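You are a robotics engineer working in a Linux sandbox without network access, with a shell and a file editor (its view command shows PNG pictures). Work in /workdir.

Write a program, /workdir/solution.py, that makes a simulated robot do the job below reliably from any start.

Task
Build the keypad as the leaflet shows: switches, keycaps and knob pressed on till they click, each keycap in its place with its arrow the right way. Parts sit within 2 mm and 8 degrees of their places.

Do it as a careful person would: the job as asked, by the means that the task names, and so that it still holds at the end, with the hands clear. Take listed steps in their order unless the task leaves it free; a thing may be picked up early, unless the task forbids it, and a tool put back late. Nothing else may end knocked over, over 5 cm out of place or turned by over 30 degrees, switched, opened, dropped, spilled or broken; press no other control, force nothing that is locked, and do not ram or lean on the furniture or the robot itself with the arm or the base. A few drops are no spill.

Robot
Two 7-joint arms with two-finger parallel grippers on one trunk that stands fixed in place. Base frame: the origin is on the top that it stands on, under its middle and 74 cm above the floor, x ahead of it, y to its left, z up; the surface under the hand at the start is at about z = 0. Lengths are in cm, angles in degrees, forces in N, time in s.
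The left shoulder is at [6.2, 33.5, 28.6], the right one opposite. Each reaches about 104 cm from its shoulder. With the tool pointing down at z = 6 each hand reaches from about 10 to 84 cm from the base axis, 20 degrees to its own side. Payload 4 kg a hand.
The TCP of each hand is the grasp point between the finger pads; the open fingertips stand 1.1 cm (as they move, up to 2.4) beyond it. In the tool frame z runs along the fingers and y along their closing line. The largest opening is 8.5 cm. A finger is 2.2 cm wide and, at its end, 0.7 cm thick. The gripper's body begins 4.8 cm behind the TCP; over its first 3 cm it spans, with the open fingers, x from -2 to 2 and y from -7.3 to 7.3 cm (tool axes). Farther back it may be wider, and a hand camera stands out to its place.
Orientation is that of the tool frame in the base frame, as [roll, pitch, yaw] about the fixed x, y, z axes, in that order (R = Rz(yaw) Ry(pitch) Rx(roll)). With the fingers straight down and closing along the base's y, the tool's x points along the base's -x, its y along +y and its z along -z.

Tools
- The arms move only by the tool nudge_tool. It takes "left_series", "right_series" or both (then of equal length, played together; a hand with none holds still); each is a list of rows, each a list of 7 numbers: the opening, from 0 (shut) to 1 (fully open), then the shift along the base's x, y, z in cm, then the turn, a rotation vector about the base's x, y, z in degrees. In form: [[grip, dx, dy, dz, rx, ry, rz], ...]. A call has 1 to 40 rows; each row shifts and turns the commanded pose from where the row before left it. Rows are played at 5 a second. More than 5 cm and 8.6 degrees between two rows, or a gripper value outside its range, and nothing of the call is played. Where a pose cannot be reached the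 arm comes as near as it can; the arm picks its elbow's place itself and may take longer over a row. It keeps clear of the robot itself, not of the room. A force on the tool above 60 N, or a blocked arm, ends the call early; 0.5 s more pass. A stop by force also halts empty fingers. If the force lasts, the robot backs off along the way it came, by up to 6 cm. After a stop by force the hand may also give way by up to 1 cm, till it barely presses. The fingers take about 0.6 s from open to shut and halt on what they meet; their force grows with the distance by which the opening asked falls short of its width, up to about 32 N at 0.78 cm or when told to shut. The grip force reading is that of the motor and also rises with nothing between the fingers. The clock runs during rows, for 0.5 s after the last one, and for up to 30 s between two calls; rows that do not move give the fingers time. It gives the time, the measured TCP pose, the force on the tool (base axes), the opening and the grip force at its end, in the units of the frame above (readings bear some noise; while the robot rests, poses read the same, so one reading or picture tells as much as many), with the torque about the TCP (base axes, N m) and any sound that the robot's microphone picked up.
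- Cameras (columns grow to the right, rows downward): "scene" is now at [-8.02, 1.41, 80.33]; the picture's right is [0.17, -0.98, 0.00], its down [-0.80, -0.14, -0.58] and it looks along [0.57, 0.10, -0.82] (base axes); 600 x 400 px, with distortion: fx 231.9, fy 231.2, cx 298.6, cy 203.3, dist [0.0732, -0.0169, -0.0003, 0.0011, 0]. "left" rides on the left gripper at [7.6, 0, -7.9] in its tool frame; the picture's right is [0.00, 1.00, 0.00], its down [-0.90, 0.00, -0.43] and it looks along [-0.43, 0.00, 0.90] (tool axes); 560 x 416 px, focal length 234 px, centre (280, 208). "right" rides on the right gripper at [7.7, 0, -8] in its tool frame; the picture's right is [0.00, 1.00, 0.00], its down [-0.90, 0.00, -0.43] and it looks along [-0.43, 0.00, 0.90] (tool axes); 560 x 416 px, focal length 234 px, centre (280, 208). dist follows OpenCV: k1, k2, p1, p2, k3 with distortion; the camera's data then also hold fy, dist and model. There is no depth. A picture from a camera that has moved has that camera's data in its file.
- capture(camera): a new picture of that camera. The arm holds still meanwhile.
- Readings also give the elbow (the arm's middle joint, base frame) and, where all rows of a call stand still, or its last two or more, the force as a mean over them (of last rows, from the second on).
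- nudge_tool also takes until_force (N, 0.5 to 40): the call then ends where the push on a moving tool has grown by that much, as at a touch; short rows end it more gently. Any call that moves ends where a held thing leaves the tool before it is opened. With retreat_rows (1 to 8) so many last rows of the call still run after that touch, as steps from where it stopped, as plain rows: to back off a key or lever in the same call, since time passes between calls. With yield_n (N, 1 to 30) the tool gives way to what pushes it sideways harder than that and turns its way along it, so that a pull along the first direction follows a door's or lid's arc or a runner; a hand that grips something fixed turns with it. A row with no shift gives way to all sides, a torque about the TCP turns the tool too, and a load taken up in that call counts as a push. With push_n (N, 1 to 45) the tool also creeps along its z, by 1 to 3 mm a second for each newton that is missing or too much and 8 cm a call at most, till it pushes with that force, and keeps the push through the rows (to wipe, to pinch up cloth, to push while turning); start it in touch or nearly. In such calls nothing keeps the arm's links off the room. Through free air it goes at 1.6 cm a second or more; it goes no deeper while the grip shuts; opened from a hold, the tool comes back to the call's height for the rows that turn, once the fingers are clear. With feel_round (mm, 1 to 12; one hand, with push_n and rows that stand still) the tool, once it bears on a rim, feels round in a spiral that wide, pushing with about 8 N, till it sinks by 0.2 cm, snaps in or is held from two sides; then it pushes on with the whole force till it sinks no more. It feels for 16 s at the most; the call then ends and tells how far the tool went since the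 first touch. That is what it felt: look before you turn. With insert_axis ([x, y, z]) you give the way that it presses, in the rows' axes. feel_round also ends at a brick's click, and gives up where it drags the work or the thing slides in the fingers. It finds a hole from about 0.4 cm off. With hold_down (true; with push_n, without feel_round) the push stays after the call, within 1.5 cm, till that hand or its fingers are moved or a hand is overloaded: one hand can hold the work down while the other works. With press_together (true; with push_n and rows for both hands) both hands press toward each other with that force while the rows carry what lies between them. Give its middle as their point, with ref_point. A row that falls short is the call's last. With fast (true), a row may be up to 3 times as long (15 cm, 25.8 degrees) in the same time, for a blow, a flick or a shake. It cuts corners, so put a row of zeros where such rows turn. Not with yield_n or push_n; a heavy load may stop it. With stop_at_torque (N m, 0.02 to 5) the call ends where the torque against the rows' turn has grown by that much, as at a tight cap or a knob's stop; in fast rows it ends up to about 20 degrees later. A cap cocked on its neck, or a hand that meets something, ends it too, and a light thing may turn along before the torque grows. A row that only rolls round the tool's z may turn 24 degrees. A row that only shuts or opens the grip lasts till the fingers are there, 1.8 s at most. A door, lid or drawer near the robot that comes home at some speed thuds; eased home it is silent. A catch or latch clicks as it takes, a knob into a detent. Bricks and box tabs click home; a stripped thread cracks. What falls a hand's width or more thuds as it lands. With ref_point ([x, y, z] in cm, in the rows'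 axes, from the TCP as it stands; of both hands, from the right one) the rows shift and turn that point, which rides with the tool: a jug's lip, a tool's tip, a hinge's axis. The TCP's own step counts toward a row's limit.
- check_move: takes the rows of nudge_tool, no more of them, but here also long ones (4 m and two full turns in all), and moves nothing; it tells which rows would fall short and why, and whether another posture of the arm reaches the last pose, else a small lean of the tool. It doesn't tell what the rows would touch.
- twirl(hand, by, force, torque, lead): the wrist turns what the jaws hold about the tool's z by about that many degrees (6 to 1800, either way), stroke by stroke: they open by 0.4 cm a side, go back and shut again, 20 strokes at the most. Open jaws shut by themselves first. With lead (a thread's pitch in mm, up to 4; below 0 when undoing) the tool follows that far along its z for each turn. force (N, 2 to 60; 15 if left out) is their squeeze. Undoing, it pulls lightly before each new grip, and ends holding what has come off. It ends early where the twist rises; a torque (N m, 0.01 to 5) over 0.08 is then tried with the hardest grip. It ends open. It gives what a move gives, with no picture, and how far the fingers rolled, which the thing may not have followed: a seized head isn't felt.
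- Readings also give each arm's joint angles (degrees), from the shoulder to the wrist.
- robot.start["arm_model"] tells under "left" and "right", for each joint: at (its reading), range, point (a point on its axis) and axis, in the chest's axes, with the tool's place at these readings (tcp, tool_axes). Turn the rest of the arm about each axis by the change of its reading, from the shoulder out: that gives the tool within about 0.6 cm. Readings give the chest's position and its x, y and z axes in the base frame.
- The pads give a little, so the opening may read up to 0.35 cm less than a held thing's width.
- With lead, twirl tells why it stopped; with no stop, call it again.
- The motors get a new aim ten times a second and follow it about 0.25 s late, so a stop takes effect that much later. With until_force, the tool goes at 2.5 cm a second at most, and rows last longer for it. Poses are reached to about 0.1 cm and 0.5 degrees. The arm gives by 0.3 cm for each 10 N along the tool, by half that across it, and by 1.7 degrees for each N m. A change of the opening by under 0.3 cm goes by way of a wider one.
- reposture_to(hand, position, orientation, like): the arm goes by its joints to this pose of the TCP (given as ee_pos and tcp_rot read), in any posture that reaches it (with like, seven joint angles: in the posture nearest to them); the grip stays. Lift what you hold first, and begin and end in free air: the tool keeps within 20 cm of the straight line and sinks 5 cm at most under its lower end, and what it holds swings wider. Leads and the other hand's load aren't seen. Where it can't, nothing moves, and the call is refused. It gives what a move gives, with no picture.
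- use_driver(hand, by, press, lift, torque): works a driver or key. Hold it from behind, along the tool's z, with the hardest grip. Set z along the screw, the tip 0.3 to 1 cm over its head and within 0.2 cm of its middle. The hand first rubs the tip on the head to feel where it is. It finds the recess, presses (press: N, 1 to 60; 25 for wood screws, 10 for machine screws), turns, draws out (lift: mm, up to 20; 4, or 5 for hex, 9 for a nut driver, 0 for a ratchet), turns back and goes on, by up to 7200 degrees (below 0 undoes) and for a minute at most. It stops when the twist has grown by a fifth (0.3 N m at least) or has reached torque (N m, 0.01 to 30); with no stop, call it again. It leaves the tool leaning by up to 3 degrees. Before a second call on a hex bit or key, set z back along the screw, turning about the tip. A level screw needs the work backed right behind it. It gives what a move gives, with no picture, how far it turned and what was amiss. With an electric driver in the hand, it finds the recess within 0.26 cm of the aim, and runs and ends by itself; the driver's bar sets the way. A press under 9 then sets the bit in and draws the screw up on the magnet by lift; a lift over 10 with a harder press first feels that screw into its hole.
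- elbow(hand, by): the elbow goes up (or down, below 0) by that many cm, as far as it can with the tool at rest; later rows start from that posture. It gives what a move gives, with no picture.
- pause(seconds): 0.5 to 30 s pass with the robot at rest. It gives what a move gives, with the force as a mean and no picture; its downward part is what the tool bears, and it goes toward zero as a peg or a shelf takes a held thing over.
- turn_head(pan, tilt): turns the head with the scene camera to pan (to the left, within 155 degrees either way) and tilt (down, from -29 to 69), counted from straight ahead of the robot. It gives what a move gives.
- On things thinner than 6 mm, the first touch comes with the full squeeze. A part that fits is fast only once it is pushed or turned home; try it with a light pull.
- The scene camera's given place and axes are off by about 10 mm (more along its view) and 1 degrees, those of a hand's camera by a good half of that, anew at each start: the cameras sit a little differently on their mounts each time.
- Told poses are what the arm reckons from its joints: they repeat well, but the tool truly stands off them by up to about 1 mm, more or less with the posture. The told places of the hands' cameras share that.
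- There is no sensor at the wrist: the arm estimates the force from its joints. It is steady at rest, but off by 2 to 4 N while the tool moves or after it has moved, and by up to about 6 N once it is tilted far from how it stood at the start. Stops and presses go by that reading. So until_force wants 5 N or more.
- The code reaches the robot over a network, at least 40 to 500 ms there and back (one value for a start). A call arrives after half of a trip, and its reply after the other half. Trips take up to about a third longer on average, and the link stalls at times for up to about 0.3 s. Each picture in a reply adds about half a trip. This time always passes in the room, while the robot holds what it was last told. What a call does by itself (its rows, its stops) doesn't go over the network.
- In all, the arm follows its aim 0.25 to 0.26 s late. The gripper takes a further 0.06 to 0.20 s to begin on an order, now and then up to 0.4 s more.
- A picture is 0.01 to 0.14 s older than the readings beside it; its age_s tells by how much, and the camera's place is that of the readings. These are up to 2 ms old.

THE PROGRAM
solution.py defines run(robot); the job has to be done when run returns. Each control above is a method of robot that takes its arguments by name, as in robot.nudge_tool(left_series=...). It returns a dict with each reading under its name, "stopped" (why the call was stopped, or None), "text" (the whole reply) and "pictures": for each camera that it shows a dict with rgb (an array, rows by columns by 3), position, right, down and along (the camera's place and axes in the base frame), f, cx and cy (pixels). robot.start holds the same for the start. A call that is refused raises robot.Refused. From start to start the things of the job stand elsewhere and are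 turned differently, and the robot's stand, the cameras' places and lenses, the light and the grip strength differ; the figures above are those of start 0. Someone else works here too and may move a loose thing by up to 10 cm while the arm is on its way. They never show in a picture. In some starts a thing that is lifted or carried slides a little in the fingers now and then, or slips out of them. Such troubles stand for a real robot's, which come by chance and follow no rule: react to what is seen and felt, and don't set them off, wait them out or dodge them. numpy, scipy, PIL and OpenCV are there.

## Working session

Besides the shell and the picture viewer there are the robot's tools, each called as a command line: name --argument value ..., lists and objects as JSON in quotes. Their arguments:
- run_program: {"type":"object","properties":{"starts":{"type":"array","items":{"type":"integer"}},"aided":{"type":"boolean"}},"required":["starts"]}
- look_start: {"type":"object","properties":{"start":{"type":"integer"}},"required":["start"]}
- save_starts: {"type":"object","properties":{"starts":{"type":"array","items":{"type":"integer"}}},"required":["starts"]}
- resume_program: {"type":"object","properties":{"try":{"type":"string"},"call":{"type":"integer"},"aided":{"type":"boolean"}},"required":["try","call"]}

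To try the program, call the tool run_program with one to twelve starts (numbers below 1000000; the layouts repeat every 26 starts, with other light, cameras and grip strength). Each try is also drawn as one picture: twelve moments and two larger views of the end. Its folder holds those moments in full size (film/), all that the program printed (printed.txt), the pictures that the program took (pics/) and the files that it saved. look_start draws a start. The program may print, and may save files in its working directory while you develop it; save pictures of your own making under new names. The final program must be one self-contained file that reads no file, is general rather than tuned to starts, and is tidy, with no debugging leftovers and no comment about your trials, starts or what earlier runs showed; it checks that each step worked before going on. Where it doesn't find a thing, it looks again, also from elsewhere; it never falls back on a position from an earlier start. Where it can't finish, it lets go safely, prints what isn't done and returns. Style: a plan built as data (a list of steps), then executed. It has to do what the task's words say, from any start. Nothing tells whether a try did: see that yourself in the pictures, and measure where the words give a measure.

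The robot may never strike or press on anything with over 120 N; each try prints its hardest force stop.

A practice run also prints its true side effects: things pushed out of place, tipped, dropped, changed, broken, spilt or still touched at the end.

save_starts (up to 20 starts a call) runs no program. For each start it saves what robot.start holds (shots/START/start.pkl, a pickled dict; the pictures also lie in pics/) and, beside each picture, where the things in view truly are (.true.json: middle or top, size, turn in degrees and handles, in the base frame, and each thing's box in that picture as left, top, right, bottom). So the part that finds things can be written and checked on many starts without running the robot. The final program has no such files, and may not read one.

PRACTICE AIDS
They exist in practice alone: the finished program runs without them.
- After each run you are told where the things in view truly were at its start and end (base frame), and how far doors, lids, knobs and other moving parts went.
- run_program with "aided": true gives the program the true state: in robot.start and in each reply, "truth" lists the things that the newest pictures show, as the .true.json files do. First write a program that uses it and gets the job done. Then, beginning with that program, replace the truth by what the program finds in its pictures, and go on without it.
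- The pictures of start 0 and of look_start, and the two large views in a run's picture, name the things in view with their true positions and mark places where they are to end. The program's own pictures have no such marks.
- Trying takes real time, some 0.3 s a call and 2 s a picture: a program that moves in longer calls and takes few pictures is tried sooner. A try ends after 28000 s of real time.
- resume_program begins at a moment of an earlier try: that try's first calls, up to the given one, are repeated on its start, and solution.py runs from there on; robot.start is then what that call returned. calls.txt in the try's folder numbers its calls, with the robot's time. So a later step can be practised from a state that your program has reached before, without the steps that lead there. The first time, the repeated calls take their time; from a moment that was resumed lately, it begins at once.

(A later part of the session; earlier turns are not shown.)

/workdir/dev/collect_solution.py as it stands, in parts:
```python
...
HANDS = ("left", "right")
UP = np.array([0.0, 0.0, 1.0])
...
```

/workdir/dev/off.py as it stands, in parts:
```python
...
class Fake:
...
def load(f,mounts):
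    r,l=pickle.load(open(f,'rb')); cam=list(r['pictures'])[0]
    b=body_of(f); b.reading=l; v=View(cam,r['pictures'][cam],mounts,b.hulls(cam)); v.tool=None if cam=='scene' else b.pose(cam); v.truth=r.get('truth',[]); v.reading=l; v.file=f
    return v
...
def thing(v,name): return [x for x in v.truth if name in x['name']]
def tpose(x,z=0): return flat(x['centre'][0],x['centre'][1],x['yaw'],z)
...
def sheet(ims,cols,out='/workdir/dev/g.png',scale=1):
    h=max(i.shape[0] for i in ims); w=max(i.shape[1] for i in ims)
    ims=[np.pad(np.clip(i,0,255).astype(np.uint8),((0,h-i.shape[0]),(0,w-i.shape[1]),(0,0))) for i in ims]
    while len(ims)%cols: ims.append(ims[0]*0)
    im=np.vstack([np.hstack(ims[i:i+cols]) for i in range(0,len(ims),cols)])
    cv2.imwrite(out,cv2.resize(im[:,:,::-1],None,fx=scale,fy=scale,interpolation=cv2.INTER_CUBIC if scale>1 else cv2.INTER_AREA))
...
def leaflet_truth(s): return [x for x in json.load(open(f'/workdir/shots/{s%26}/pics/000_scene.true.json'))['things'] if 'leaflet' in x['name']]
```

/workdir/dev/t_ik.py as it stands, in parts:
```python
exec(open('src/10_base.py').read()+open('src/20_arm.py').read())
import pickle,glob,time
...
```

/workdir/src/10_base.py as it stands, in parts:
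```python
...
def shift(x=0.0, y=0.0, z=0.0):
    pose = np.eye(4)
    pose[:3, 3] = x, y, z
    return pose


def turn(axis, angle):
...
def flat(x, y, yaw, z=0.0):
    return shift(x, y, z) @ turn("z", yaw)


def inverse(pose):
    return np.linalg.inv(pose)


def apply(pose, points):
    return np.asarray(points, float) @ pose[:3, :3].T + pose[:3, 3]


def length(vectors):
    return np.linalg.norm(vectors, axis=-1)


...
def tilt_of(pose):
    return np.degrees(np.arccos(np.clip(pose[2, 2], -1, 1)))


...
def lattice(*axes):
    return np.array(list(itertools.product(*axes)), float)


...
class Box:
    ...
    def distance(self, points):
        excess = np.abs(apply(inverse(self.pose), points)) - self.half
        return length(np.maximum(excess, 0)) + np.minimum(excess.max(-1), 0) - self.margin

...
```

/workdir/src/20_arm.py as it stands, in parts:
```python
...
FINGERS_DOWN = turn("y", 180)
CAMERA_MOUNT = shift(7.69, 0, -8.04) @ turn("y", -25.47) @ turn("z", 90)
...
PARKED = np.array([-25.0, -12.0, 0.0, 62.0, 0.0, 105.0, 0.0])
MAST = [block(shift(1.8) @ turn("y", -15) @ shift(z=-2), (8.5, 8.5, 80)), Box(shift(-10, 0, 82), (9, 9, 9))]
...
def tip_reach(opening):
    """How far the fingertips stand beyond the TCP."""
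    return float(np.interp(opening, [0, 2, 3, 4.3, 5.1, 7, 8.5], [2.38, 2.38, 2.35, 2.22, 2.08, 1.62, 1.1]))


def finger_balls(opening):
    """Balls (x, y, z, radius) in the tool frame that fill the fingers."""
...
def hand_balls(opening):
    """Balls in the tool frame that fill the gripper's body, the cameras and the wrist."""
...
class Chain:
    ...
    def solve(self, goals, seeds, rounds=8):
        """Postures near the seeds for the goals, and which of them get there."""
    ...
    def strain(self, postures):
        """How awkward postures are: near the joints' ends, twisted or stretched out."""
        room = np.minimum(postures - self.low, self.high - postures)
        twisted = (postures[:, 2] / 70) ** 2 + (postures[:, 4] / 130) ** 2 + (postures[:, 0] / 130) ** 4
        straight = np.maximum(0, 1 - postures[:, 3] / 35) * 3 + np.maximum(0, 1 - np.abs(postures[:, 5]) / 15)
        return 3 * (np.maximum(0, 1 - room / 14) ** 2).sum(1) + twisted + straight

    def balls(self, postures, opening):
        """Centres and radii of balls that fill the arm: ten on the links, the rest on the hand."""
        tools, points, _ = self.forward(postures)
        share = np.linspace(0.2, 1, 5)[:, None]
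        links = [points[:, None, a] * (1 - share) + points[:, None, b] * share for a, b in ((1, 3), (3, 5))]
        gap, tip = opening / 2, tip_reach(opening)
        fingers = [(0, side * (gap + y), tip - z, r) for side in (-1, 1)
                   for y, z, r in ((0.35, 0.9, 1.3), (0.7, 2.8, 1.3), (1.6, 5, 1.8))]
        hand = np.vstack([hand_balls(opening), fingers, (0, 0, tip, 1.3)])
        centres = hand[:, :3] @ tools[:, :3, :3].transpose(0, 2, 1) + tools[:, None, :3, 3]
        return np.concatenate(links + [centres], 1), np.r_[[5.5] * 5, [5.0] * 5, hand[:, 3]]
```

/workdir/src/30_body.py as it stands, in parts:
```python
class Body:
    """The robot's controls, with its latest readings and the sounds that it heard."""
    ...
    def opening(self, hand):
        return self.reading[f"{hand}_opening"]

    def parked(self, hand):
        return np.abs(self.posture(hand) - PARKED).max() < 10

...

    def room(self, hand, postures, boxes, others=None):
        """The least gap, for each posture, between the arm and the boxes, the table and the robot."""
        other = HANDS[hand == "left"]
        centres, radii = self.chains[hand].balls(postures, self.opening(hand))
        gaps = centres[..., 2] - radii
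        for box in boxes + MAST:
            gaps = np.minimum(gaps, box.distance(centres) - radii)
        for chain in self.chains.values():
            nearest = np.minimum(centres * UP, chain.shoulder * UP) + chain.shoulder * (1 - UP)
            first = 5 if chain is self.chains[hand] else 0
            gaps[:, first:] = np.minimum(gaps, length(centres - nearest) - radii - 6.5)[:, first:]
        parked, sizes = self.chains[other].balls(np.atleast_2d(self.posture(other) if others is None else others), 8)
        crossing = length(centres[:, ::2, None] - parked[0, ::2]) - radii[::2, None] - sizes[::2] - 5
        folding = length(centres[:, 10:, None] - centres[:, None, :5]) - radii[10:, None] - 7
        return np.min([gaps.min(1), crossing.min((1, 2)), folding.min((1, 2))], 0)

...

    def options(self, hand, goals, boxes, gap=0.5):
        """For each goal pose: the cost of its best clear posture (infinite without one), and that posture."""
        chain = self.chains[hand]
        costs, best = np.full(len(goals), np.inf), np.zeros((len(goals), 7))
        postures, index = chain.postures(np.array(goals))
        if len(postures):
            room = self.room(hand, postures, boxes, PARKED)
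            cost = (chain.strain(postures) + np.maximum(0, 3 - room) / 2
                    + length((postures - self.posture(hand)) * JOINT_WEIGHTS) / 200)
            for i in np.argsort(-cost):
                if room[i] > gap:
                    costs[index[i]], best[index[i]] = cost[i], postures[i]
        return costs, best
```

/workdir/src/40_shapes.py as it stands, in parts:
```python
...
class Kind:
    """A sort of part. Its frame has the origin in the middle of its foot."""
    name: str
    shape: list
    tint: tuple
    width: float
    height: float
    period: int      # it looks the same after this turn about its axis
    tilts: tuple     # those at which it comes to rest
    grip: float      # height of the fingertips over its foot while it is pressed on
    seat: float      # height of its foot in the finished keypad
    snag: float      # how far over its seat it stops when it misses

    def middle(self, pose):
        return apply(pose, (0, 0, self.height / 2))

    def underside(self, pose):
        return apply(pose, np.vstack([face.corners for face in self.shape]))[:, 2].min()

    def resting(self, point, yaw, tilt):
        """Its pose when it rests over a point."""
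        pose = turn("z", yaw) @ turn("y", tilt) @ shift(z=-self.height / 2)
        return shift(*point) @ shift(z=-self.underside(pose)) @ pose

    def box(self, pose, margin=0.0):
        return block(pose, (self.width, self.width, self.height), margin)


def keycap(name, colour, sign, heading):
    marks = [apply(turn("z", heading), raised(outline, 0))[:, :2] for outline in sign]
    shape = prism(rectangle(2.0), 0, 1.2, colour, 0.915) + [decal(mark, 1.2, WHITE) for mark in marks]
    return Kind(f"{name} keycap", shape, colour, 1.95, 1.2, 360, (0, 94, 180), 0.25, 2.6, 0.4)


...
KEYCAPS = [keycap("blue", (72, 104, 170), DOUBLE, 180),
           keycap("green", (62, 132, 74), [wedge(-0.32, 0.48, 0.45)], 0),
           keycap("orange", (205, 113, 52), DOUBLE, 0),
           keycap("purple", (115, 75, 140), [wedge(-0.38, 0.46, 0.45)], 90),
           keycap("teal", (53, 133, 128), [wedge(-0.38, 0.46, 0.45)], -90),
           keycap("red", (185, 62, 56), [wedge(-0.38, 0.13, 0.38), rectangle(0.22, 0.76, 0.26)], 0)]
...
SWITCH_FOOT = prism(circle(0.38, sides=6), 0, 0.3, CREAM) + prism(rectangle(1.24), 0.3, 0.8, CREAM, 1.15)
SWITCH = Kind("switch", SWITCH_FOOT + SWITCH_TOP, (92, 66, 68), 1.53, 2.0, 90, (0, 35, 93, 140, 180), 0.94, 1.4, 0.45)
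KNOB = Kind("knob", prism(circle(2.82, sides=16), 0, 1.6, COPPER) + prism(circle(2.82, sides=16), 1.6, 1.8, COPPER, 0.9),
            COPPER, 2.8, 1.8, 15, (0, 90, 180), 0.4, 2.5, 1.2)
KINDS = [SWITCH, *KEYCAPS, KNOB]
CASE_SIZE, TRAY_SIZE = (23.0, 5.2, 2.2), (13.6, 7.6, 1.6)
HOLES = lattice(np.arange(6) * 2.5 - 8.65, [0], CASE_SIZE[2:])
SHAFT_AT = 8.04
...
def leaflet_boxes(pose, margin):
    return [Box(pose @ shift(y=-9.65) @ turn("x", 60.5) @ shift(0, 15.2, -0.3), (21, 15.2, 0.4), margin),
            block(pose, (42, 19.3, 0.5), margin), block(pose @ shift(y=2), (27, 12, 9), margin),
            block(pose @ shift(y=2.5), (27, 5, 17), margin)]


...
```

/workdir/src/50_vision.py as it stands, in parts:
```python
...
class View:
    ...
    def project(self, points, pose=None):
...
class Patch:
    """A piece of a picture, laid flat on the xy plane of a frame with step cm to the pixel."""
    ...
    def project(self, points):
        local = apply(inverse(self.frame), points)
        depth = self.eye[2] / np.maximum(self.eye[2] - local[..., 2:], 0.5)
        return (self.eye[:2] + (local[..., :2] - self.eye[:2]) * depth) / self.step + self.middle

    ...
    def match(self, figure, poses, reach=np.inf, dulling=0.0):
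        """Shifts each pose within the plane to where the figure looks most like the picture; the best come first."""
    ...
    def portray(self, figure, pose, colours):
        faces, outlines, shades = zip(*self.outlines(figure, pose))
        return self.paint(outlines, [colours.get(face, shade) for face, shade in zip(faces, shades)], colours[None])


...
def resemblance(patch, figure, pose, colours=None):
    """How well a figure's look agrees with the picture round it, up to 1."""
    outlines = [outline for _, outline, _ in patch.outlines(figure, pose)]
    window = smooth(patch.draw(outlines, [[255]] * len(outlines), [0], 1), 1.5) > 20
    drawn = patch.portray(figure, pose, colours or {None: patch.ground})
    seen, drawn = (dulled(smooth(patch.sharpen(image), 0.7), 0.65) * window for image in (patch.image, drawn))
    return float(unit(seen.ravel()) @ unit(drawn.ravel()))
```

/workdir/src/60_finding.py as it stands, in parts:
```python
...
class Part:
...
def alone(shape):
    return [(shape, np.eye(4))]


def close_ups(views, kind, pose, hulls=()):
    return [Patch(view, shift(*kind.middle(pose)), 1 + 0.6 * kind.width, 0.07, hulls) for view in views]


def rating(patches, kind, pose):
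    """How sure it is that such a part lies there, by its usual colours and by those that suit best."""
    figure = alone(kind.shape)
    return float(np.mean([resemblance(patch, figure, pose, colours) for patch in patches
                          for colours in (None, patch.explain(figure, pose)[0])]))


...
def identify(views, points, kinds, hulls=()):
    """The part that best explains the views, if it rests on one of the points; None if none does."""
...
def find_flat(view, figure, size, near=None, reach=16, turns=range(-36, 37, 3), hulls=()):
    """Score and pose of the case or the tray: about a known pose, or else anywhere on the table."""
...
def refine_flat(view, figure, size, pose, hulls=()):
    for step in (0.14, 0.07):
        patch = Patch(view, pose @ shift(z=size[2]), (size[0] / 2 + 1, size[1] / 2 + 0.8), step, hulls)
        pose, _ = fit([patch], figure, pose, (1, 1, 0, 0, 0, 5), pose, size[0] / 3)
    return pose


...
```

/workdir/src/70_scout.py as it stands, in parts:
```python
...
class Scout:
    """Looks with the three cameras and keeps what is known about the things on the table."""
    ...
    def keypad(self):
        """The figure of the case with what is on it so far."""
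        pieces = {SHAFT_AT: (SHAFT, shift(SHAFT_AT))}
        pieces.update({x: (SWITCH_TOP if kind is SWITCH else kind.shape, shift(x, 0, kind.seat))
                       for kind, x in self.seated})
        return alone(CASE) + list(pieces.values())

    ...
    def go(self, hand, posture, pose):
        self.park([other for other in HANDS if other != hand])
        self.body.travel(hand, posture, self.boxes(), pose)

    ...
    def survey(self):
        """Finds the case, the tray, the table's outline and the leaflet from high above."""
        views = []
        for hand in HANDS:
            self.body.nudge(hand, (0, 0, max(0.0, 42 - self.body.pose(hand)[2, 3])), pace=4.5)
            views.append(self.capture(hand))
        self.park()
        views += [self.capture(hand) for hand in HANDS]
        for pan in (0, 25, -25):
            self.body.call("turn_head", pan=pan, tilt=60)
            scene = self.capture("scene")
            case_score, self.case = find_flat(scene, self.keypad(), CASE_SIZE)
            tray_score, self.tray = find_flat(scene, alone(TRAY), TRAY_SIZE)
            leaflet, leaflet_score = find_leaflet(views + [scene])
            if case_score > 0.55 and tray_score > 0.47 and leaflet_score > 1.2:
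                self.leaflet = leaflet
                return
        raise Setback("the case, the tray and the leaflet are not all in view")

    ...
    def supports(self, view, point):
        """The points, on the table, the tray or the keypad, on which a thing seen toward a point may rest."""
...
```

```bash
cd /workdir && python - <<'E'
import re
def sub(f,a,b,n=1):
    s=open(f).read(); assert a in s,(f,a); open(f,'w').write(s.replace(a,b) if n==0 else s.replace(a,b,n))
sub('src/20_arm.py','''    def balls(self, postures, opening):''','''    def balls(self, postures, opening, with_fingers=True):''')
sub('src/20_arm.py','''        hand = np.vstack([hand_balls(opening), fingers, (0, 0, tip, 1.3)])''','''        hand = np.vstack([hand_balls(opening), fingers, (0, 0, tip, 1.3)]) if with_fingers else hand_balls(opening)''')
sub('src/30_body.py','''    def room(self, hand, postures, boxes, others=None):''','''    def room(self, hand, postures, boxes, others=None, with_fingers=True):''')
sub('src/30_body.py','''balls(postures, self.opening(hand))''','''balls(postures, self.opening(hand), with_fingers)''')
sub('src/30_body.py','''    def options(self, hand, goals, boxes, gap=0.5):''','''    def options(self, hand, goals, boxes, gap, with_fingers=True):''')
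sub('src/30_body.py','''self.room(hand, postures, boxes, PARKED)''','''self.room(hand, postures, boxes, PARKED, with_fingers)''')
s=open('src/30_body.py').read().rstrip()+'''

    def approaches(self, hand, goals, starts, boxes):
        """Like options, for goals that are neared in a straight line; the postures are those at the starts."""
        costs, postures = self.options(hand, goals, boxes, 0.5, with_fingers=False)
        good = np.flatnonzero(np.isfinite(costs))
        if len(good):
            postures[good], reached = self.chains[hand].solve(starts[good], postures[good])
            costs[good[~reached | (self.room(hand, postures[good], boxes, PARKED, with_fingers=False) < 0.5)]] = np.inf
        return costs, postures

'''
open('src/30_body.py','w').write(s)
sub('src/40_shapes.py','''    grip: float      # height''','''    waist: float     # height of the middle of its flanks
    grip: float      # height''')
sub('src/40_shapes.py','(0, 94, 180), 0.25, 2.6, 0.4)','(0, 94, 180), 0.6, 0.25, 2.6, 0.4)')
sub('src/40_shapes.py','(0, 35, 93, 140, 180), 0.94, 1.4, 0.45)','(0, 35, 93, 140, 180), 1.2, 1.0, 1.4, 0.45)')
sub('src/40_shapes.py','(0, 90, 180), 0.4, 2.5, 1.2)','(0, 90, 180), 0.9, 0.3, 2.5, 1.2)')
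sub('src/70_scout.py','''                self.leaflet = leaflet
                return''','''                self.leaflet, self.focus = leaflet, self.tray[:3, 3]
                return''')
s=open('src/70_scout.py').read().rstrip()+'''

    def pinpoint(self, view, kind, pose, reach):
        """The part that a view shows within reach of a pose and turned as that is; None without one."""
        figure = alone(kind.shape)
        _, pose = Patch(view, shift(*kind.middle(pose)), 3.6, 0.12).match(figure, [pose], reach, 0.65)[0]
        patches = close_ups([view], kind, pose)
        pose, _ = fit(patches, figure, pose, (1, 1, 0, 0, 0, 20 * (kind is not KNOB)), patches[0].frame)
        scores = [rating(patches, kind, pose @ turn("z", angle)) for angle in range(0, kind.period, 90)]
        return Part(kind, pose, scores[0]) if scores[0] > max(0.66, max(scores) - 0.005) else None

    def follow_case(self, view, hulls=()):
        """Refines the case's pose; returns whether it is still about where it was."""
        score, case = find_flat(view, self.keypad(), CASE_SIZE, self.case, 12, hulls=hulls)
        if score < 0.4 or length(case[:3, 3] - self.case[:3, 3]) > 1:
            return False
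        self.case = refine_flat(view, self.keypad(), CASE_SIZE, case, hulls)
        return True

'''
open('src/70_scout.py','w').write(s)
E
cat > src/80_grasps.py <<'E'

# ---------------------------------------------------------------- choosing grasps

PLACINGS = lattice(np.linspace(-0.8, 0.8, 9), np.linspace(0.1, 0.9, 17))
HOVER = shift(z=4)
STANDOFF = shift(z=-5.5)
RELEASE = 0.8


@dataclass(eq=False)
class Grasp:
    kind: Kind
    hold: np.ndarray   # the part's pose in the tool frame
    rest: np.ndarray   # its pose over the place that it is taken to
    direct: bool       # whether that place is its seat, rather than a free place on the table
    width: float
    opening: float
    cost: float


def finger_room(tools, openings, boxes):
    """The least gap, for each tool pose, between the fingers and the table or the boxes."""
    balls = np.vstack([finger_balls(opening) for opening in openings])
    centres = balls[:, :3] @ tools[:, :3, :3].transpose(0, 2, 1) + tools[:, None, :3, 3]
    gaps = [box.distance(centres) for box in boxes if box.distance(tools[:, :3, 3]).min() < 7]
    return (np.min([centres[..., 2], *gaps], 0) - balls[:, 3]).min(1)


def workable(tool):
    """Whether the tool points down enough for the hand and its camera to stay off the table."""
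    return tool[2, 2] < -0.4 and abs(tool[2, 1]) < 0.5 and tool[2, 0] > -0.6


def rests_of(part, side):
    """The poses in which a part held across the y of side may be let go, with the work that each leaves to do."""
    kind = part.kind
    as_it_is = shift(*-part.middle) @ part.pose
    yield side.T, True, 0
    yield side.T, False, 7
    if tilt_of(part.pose) > 110:
        for sign in (1, -1):
            yield kind.resting((0, 0, 0), 0, sign * 92) @ side.T, False, 14
    if tilt_of(part.pose) > 10:
        yield shift(z=-kind.underside(as_it_is)) @ as_it_is, False, 21


def grasps_of(part, boxes):
    """The ways to hold a part that leave the fingers room where it lies and where it is let go."""
    kind = part.kind
    sides = [(turn("z", yaw), kind.width) for yaw in range(0, 360, 30 if kind is KNOB else 90)]
    sides += [(turn("x", roll), kind.height) for roll in (90, -90)]
    for (side, width), pitch in itertools.product(sides, range(-180, 180, 15)):
        tool = (part.pose @ shift(z=kind.waist if width == kind.width else kind.height / 2) @ side
                @ FINGERS_DOWN @ turn("y", pitch) @ shift(z=-tip_reach(width)))
        if not workable(tool):
            continue
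        tools = np.array([tool @ shift(aside, 0, depth) for aside, depth in PLACINGS])
        cramped, stuck = (finger_room(tools, (width, width + spare), boxes) < 0.1 for spare in (1.6, 0.6))
        costs = (4 * np.maximum(0, 0.6 - np.minimum(PLACINGS[:, 1], 1.1 - np.abs(PLACINGS[:, 0])))
                 + np.abs(PLACINGS[:, 0]) + 1.5 * cramped + 4 * (1 + tool[2, 2]) + 5 * tool[2, 1] ** 2)
        corners = tools @ lattice((-1.1, 1.1), [0], [tip_reach(width)], [1]).T
        for rest, direct, work in rests_of(part, side if width == kind.width else np.eye(4)):
            carried = rest @ inverse(part.pose)
            free = ~stuck & ((carried @ corners)[:, 2].min(1) > (kind.grip - 0.01 if direct else 0.15))
            slant = 1 + (carried @ tool)[2, 2]
            if free.any() and workable(carried @ tool) and (slant < 0.2 or not direct):
                i = np.where(free, costs, np.inf).argmin()
                yield Grasp(kind, inverse(tools[i]) @ part.pose, rest if not direct else np.eye(4), direct, width,
                            width + (0.6 if cramped[i] else 1.6), costs[i] + work + slant * (70 if direct else 5))


class Planner:
    """Chooses the hand and the grasp for a part, and the place to take it to."""

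    def __init__(self, body, scout):
        self.body, self.scout = body, scout
        self.boldness = 0.0

    def whims(self, count):
        return self.scout.chance.uniform(0, self.boldness, count)

    def seats(self, kind, x):
        return np.array([self.scout.case @ flat(x, 0, yaw, kind.seat) for yaw in range(0, 360, max(kind.period, 30))])

    def clearings(self, hand, x):
        """Free places on the table that suit this hand, and a hand that gets to the seat at x."""
        scout, seat = self.scout, apply(self.scout.case, (x, 0, 0))
        points = lattice(range(10, 80, 3), range(-60, 61, 3), [0])
        room = np.min([box.distance(points + UP) for box in scout.boxes()] + [list(map(scout.inland, points))], 0)
        headroom = np.min([box.distance(points + 12 * UP) for box in leaflet_boxes(scout.leaflet, 0) + MAST], 0)
        stretch = {name: np.maximum(0, np.abs(length(np.vstack([points, seat])[:, :2] - chain.shoulder[:2]) - 48) - 14)
                   for name, chain in self.body.chains.items()}
        onward = np.min([strain[:-1] + strain[-1] for strain in stretch.values()], 0)
        costs = (length(points - seat) / 10 + onward + stretch[hand][:-1] / 2 + np.maximum(0, 7 - room)
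                 + np.maximum(0, 16 - headroom) / 2 + self.whims(len(points)) + 100 * (room < 3.5))
        places = []
        for _ in range(5):
            point = points[costs.argmin()]
            costs[length(points - point) < 9] = np.inf
            places += [flat(*point[:2], yaw) for yaw in range(0, 360, 30)]
        return np.array(places)

    def delivery(self, hand, grasp, places, boxes):
        """The best of the places for a grasp: its cost, the part's pose there and the posture over it."""
        poses = places @ grasp.rest
        tools = poses @ inverse(grasp.hold)
        costs, postures = self.body.approaches(hand, tools, HOVER @ tools, boxes)
        costs[finger_room(tools, (grasp.width, grasp.width + RELEASE), boxes) < 0.05] = np.inf
        if grasp.direct:
            costs += length((tools @ CAMERA_MOUNT)[:, :2, 3] - self.scout.case[:2, 3]) / 12
        else:
            costs += np.linspace(0, 2, len(places))
        i = (costs + self.whims(len(places))).argmin()
        return costs[i], poses[i], postures[i]

    def places(self, hand, grasp, x):
        return self.seats(grasp.kind, x) if grasp.direct else self.clearings(hand, x)

    def choices(self, part, x):
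        """Hands, grasps and postures by which a part gets onto its seat at x or nearer to it, the best first."""
        boxes = self.scout.boxes(part)
        grasps = list(grasps_of(part, boxes))
        tools = np.reshape([part.pose @ inverse(grasp.hold) for grasp in grasps], (-1, 4, 4))
        queue = []
        for hand in HANDS if grasps else ():
            costs, postures = self.body.approaches(hand, tools, tools @ STANDOFF, boxes)
            costs += self.whims(len(grasps)) + 0.7 * self.body.parked(hand)
            queue += [(cost + grasp.cost, False, hand, grasp, posture)
                      for cost, grasp, posture in zip(costs, grasps, postures)]
        while queue := sorted((entry for entry in queue if np.isfinite(entry[0])), key=lambda entry: entry[0]):
            cost, complete, hand, grasp, posture = queue.pop(0)
            if complete:
                yield hand, grasp, posture
            else:
                cost += self.delivery(hand, grasp, self.places(hand, grasp, x), boxes)[0]
                queue.append((cost, True, hand, grasp, posture))

E
cat > dev/t20.py <<'E'
exec(open('dev/off.py').read())
LAY=pickle.load(open('dev/layouts.pkl','rb'))
def world(n):
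    s=n+26; b=Body(Fake(n)); b.reading=dict(b.reading)
    for h in HANDS: b.reading[h+'_joint angles']=PARKED; b.reading[h+'_opening']=3.5
    sc=Scout(b); T=LAY[n]
    sc.case=tpose([x for x in T if 'case' in x['name']][0]); sc.leaflet=tpose(leaflet_truth(s)[0]) if leaflet_truth(s) else tpose([x for x in T if 'leaflet' in x['name']][0]); sc.doubt=0.9
    sc.tray=MOUNTS[s]['tray']; sc.table=MOUNTS[s]['table']
    for x in T:
        k=[k for k in KINDS if k.name in x['name']]
        if k:
            k=k[0]; fl=x['foot_top_z'][0]
            sc.parts.append(Part(k,k.resting((*x['centre'][:2],fl),x['yaw'],x['tilt'])))
    return b,sc,Planner(b,sc)
if __name__=='__main__':
  for n in range(int(sys.argv[1]),26,2):
    b,sc,pl=world(n); out=[]; t0=time.time()
    todo=[(SWITCH,x) for x in HOLES[:,0]]+list(zip(KEYCAPS,HOLES[:,0]))+[(KNOB,SHAFT_AT)]
    for k,x in todo:
        p=min([p for p in sc.parts if p.kind is k],key=lambda p:tilt_of(p.pose))
        c=next(pl.choices(p,x),None)
        if c is None: out.append(f'NONE({k.name[:3]} {p.middle[:2].round()})')
        else:
            h,g,q=c; tool=p.pose@inverse(g.hold); a=180-tilt_of(tool); e=180-tilt_of(g.rest@inverse(g.hold))
            out.append(h[0]+('' if g.direct else f'S{tilt_of(g.rest):.0f}:')+(f'{a:.0f}/{e:.0f}' if a>1 or e>1 else '')+('c' if g.opening-g.width<1 else ''))
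        sc.parts.remove(p); sc.seated.append((k,x))
    print(n,' '.join(out),f'{time.time()-t0:.0f}s')
E
cat dev/two.sh; sh dev/two.sh dev/t20.py
```

```text
export OMP_NUM_THREADS=1 OPENBLAS_NUM_THREADS=1
f=$1; shift
python $f 0 "$@" > /tmp/a.txt 2>&1 & python $f 1 "$@" > /tmp/b.txt 2>&1; wait; cat /tmp/a.txt /tmp/b.txt
0 r r r r r r r r r15/15 r r r r 5s
Traceback (most recent call last):
  File "/workdir/dev/t20.py", line 17, in <module>
    b,sc,pl=world(n); out=[]; t0=time.time()
            ~~~~~^^^
  File "/workdir/dev/t20.py", line 12, in world
    k=k[0]; fl=x['foot_top_z'][0]
               ~^^^^^^^^^^^^^^
KeyError: 'foot_top_z'
1 r15/15 r15/15 r r r lS92:13/13 r r l lS0:15/15 l l r 5s
3 r r r r r NONE(swi [19. -8.]) r15/15 r rS0:45/45 lS0:45/45 r r r 3s
5 r r l r rS0:32/60 rS92:2/2 l l r l r l r 5s
7 r r r r l r r r r r l l l 4s
9 r15/15c r r l r r l r lS0:15/15 r l l l 4s
11 r15/15 r r r r r r l r l15/15 r r l 4s
13 l15/15 r l l15/15 r lS92:2/2 rS0:15/15 r rS0:45/45 r r15/15 r r 4s
15 l r r r r r l l l l l r r 4s
17 r15/15 r r r r l r r r r l l l 4s
19 r r l r r r r l r15/15 r15/15 r r l 5s
21 l l rc r r rS0:6/30c r15/15 r r r15/15 r r r 5s
23 r r l r r r r l r rS0:15/15 r r r 4s
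25 r r r r r r r l l l l r r 5s
```

```bash
cd /workdir && sed -i "s/        if k:$/        if k and 'foot_top_z' in x:/" dev/t20.py && python - <<'E'
s=open('/workdir/dev/t20.py').read()
s=s.replace("""+('c' if g.opening-g.width<1 else ''))""","""+('c' if g.opening-g.width<1 else '')+(f'({p.middle[0]:.0f},{p.middle[1]:.0f})' if a>1 or not g.direct else ''))""")
open('/workdir/dev/t20.py','w').write(s)
E
sh dev/two.sh dev/t20.py
```

```text
0 r r r r r r r r r15/15(13,20) r r r r 5s
2 l l r rS0:30/30(17,-36) r NONE(swi [ 17. -15.]) l l l l l l l 4s
4 r r l r r r r15/15(16,24) r r15/15(10,20) r r r r 5s
6 r r r l15/15(8,-22) l l l l l l l l l 4s
8 r r r r r r l r r l l r r 5s
10 r r r r r rS0:15/15c(55,-23) r r r r r r l 5s
12 r15/15(76,-16) r r r rc r r r r15/15(4,18) r r r l 4s
14 l15/15(24,-24) r r l r r r r rS0:30/30(86,-3) rS0:30/30(91,-18) r15/15(82,-24) r r 4s
16 r r r r r NONE(swi [ 56. -24.]) r l r15/15(18,33) r r r r 3s
18 r r r r r r l l l l l l r 4s
20 l l l lS0:30/30(89,10) lS0:30/30(85,10) r l l rS0:(20,23) r l r l 4s
22 r l r r l rS92:2/2c(47,-18) l l l l r l l 4s
24 r r l r r r r r r rS0:30/30(11,27) r r r 4s
1 r15/15(21,44) r15/15(21,40) r r r lS92:13/13(30,45) r r l lS0:15/15(16,-24) l l r 5s
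3 r r r r r NONE(swi [19. -8.]) r15/15(78,-5) r rS0:45/45(89,-13) lS0:45/45(89,-8) r r r 4s
5 r r l r rS0:32/60(44,-25) rS92:2/2(36,-34) l l r l r l r 6s
7 r r r r l r r r r r l l l 5s
9 r15/15c(18,35) r r l r r l r lS0:15/15(19,-28) r l l l 5s
11 r15/15(76,-12) r r r r r r l r l15/15(28,36) r r l 4s
13 l15/15(8,-24) r l l15/15(11,-10) r lS92:2/2(21,-7) rS0:15/15(77,1) r rS0:45/45(91,2) r r15/15(76,-6) r r 4s
15 l r r r r r l l l l l r r 4s
17 r15/15(75,-15) r r r r l r r r r l l l 3s
19 r r l r r r r l r15/15(10,23) r15/15(14,34) r r l 4s
21 l l rc r r rS0:6/30c(32,-17) r15/15(81,-7) r r r15/15(79,-13) r r r 4s
23 r r l r r r r l r rS0:15/15(13,22) r r r 4s
25 r r r r r r r l l l l r r 4s
```

```bash
cd /workdir && cat > dev/t21.py <<'E'
exec(open('dev/t20.py').read().split("if __name__")[0])
ims=[]; LY={}
for s in sorted(RUNS):
    for f in sorted(glob.glob(RUNS[s]+'/cap*_second.pkl')):
        n=int(f.split('cap')[-1][:3]); f0=glob.glob(RUNS[s]+f'/cap{n-1:03d}_*.pkl')[0]
        vs=[load(f,MOUNTS[s]),load(f0,MOUNTS[s])]
        c=[x for x in thing(vs[0],'switch') if x.get('tilt',0)>5]
        x=min(c,key=lambda x:length(vs[0].project(x['centre'],vs[0].told)-(280,165)))
        b,sc,pl=world(s%26); t0=time.time()
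        p=identify(vs,list(sc.supports(vs[0],np.array(x['centre']))),[SWITCH])
        if p is None: print(s,'none',x); continue
        loc=inverse(sc.tray)@p.pose
        print(s,x['centre'],x['yaw'],x['tilt'],x['foot_top_z'],'| got',p.middle.round(2),round(tilt_of(p.pose)),round(p.score,2),'in tray frame',SWITCH.middle(loc).round(1),loc[:3,2].round(2),f'{time.time()-t0:.1f}s')
        LY.setdefault(s%26,[]).append(p.pose)
        for v in vs:
            u=v.project(p.middle).astype(int); im=cv2.resize(v.rgb[u[1]-45:u[1]+45,u[0]-45:u[0]+45],None,fx=2,fy=2,interpolation=cv2.INTER_CUBIC)
            cv2.putText(im,str(s),(2,12),0,0.45,(255,255,0)); ims.append(im)
pickle.dump(LY,open('dev/lying.pkl','wb'))
sheet(ims,6)
E
python dev/t21.py
```

```text
27 [29.7, 45.1, 0.8] -165.0 92 [0.0, 1.6] | got [29.56 45.16  0.86] 93 0.98 in tray frame [ 5.1 -6.9  0.9] [ 0.26 -0.96 -0.05] 0.4s
28 [16.9, -14.7, 0.8] 93.0 92 [0.0, 1.6] | got [ 16.92 -14.78   0.89] 93 0.76 in tray frame [1.4 4.8 0.9] [ 0.74 -0.67 -0.05] 0.6s
29 [19.1, -7.5, 1.0] 71.0 28 [-0.4, 2.3] | got [18.93 -7.29  0.93] 0 0.75 in tray frame [-6.1  4.8  0.9] [0. 0. 1.] 0.9s
31 [44.0, -25.2, 0.8] -64.0 92 [0.0, 1.6] | got [ 43.96 -25.26   0.9 ] 93 0.95 in tray frame [ 9.9 -1.7  0.9] [ 0.44 -0.9  -0.05] 0.4s
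31 [36.3, -33.5, 0.8] 165.0 92 [0.0, 1.6] | got [ 36.31 -33.55   0.84] 93 0.97 in tray frame [1.6 6.  0.8] [ 0.26  0.97 -0.05] 0.3s
39 [21.1, -6.7, 0.8] -110.0 92 [0.0, 1.6] | got [21.   -6.83  1.  ] 93 0.96 in tray frame [6.2 5.5 1. ] [-0.94  0.33 -0.05] 0.4s
42 [55.5, -23.8, 0.8] 96.0 92 [0.0, 1.6] | got [ 55.65 -23.8    0.78] 93 0.82 in tray frame [3.9 4.8 0.8] [-0.63 -0.78 -0.05] 0.6s
47 [32.5, -16.7, 0.9] 13.0 36 [-0.4, 2.2] | got [ 32.52 -16.61   0.97] 35 0.89 in tray frame [ 7.5 -4.4  1. ] [0.55 0.15 0.82] 0.7s
48 [46.9, -18.2, 0.8] -111.0 92 [0.0, 1.6] | got [ 46.88 -18.18   0.85] 93 0.78 in tray frame [ 2.5 -4.9  0.9] [ 0.34  0.94 -0.05] 1.2s
```

View /workdir/dev/g.png

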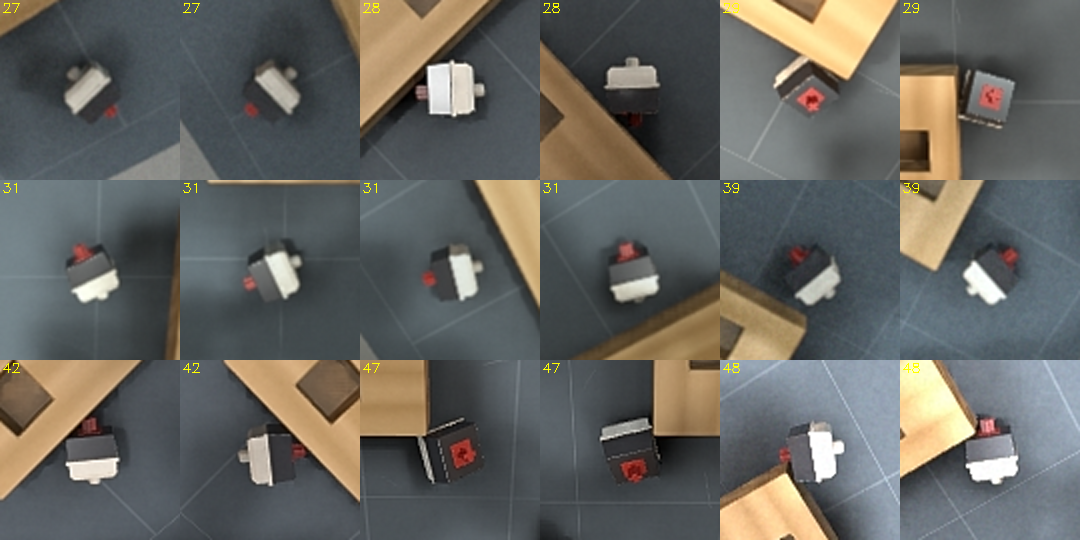

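```bash
cd /workdir && cat > dev/t22.py <<'E'
exec(open('dev/t20.py').read().split("if __name__")[0])
s=29
f=sorted(glob.glob(RUNS[s]+'/cap*_second.pkl'))[0]
n=int(f.split('cap')[-1][:3]); f0=glob.glob(RUNS[s]+f'/cap{n-1:03d}_*.pkl')[0]
vs=[load(f,MOUNTS[s]),load(f0,MOUNTS[s])]
point=np.array([19.1,-7.5,0]); kind=SWITCH; ims=[]
patches=[Patch(view, shift(*point + UP), 3.6, 0.12) for view in vs]
for patch in patches:
  for tilt in (0,20,35):
    poses=[kind.resting(point,yaw,tilt) for yaw in range(0,360 if tilt else 90,15)]
    sc,p=patch.match(alone(kind.shape),poses,1.4,0.65)[0]
    r=[resemblance(o,alone(kind.shape),p) for o in patches]
    cp=close_ups(vs,kind,p)
    q,m=fit(cp,alone(kind.shape),p,(1,1,0.3,15,15,20),cp[0].frame,rounds=20)
    print(tilt,round(sc,2),np.round(r,2),kind.middle(q),tilt_of(q).round(),q[:3,2],round(m),round(rating(cp,kind,q),2))
    for c in cp: ims+= [c.image,c.portray(alone(kind.shape),q,{None:c.ground})]
sheet(ims,8,scale=2)
E
python dev/t22.py
```

```text
0 0.65 [0.73 0.51] [19.129 -7.473  1.022] 28.0 [-0.337  0.338  0.879] 3983 0.76
20 0.68 [0.75 0.52] [19.142 -7.446  1.014] 28.0 [-0.365  0.3    0.881] 4079 0.76
35 0.7 [0.76 0.5 ] [19.123 -7.519  1.   ] 31.0 [-0.327  0.401  0.856] 4708 0.75
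0 0.53 [0.68 0.59] [19.098 -7.514  1.019] 29.0 [-0.291  0.393  0.872] 3943 0.75
20 0.57 [0.64 0.61] [19.004 -7.33   0.975] 11.0 [-0.167  0.081  0.983] 4027 0.72
35 0.58 [0.62 0.58] [18.964 -7.242  0.937] 6.0 [-0.072 -0.075  0.995] 4098 0.71
```

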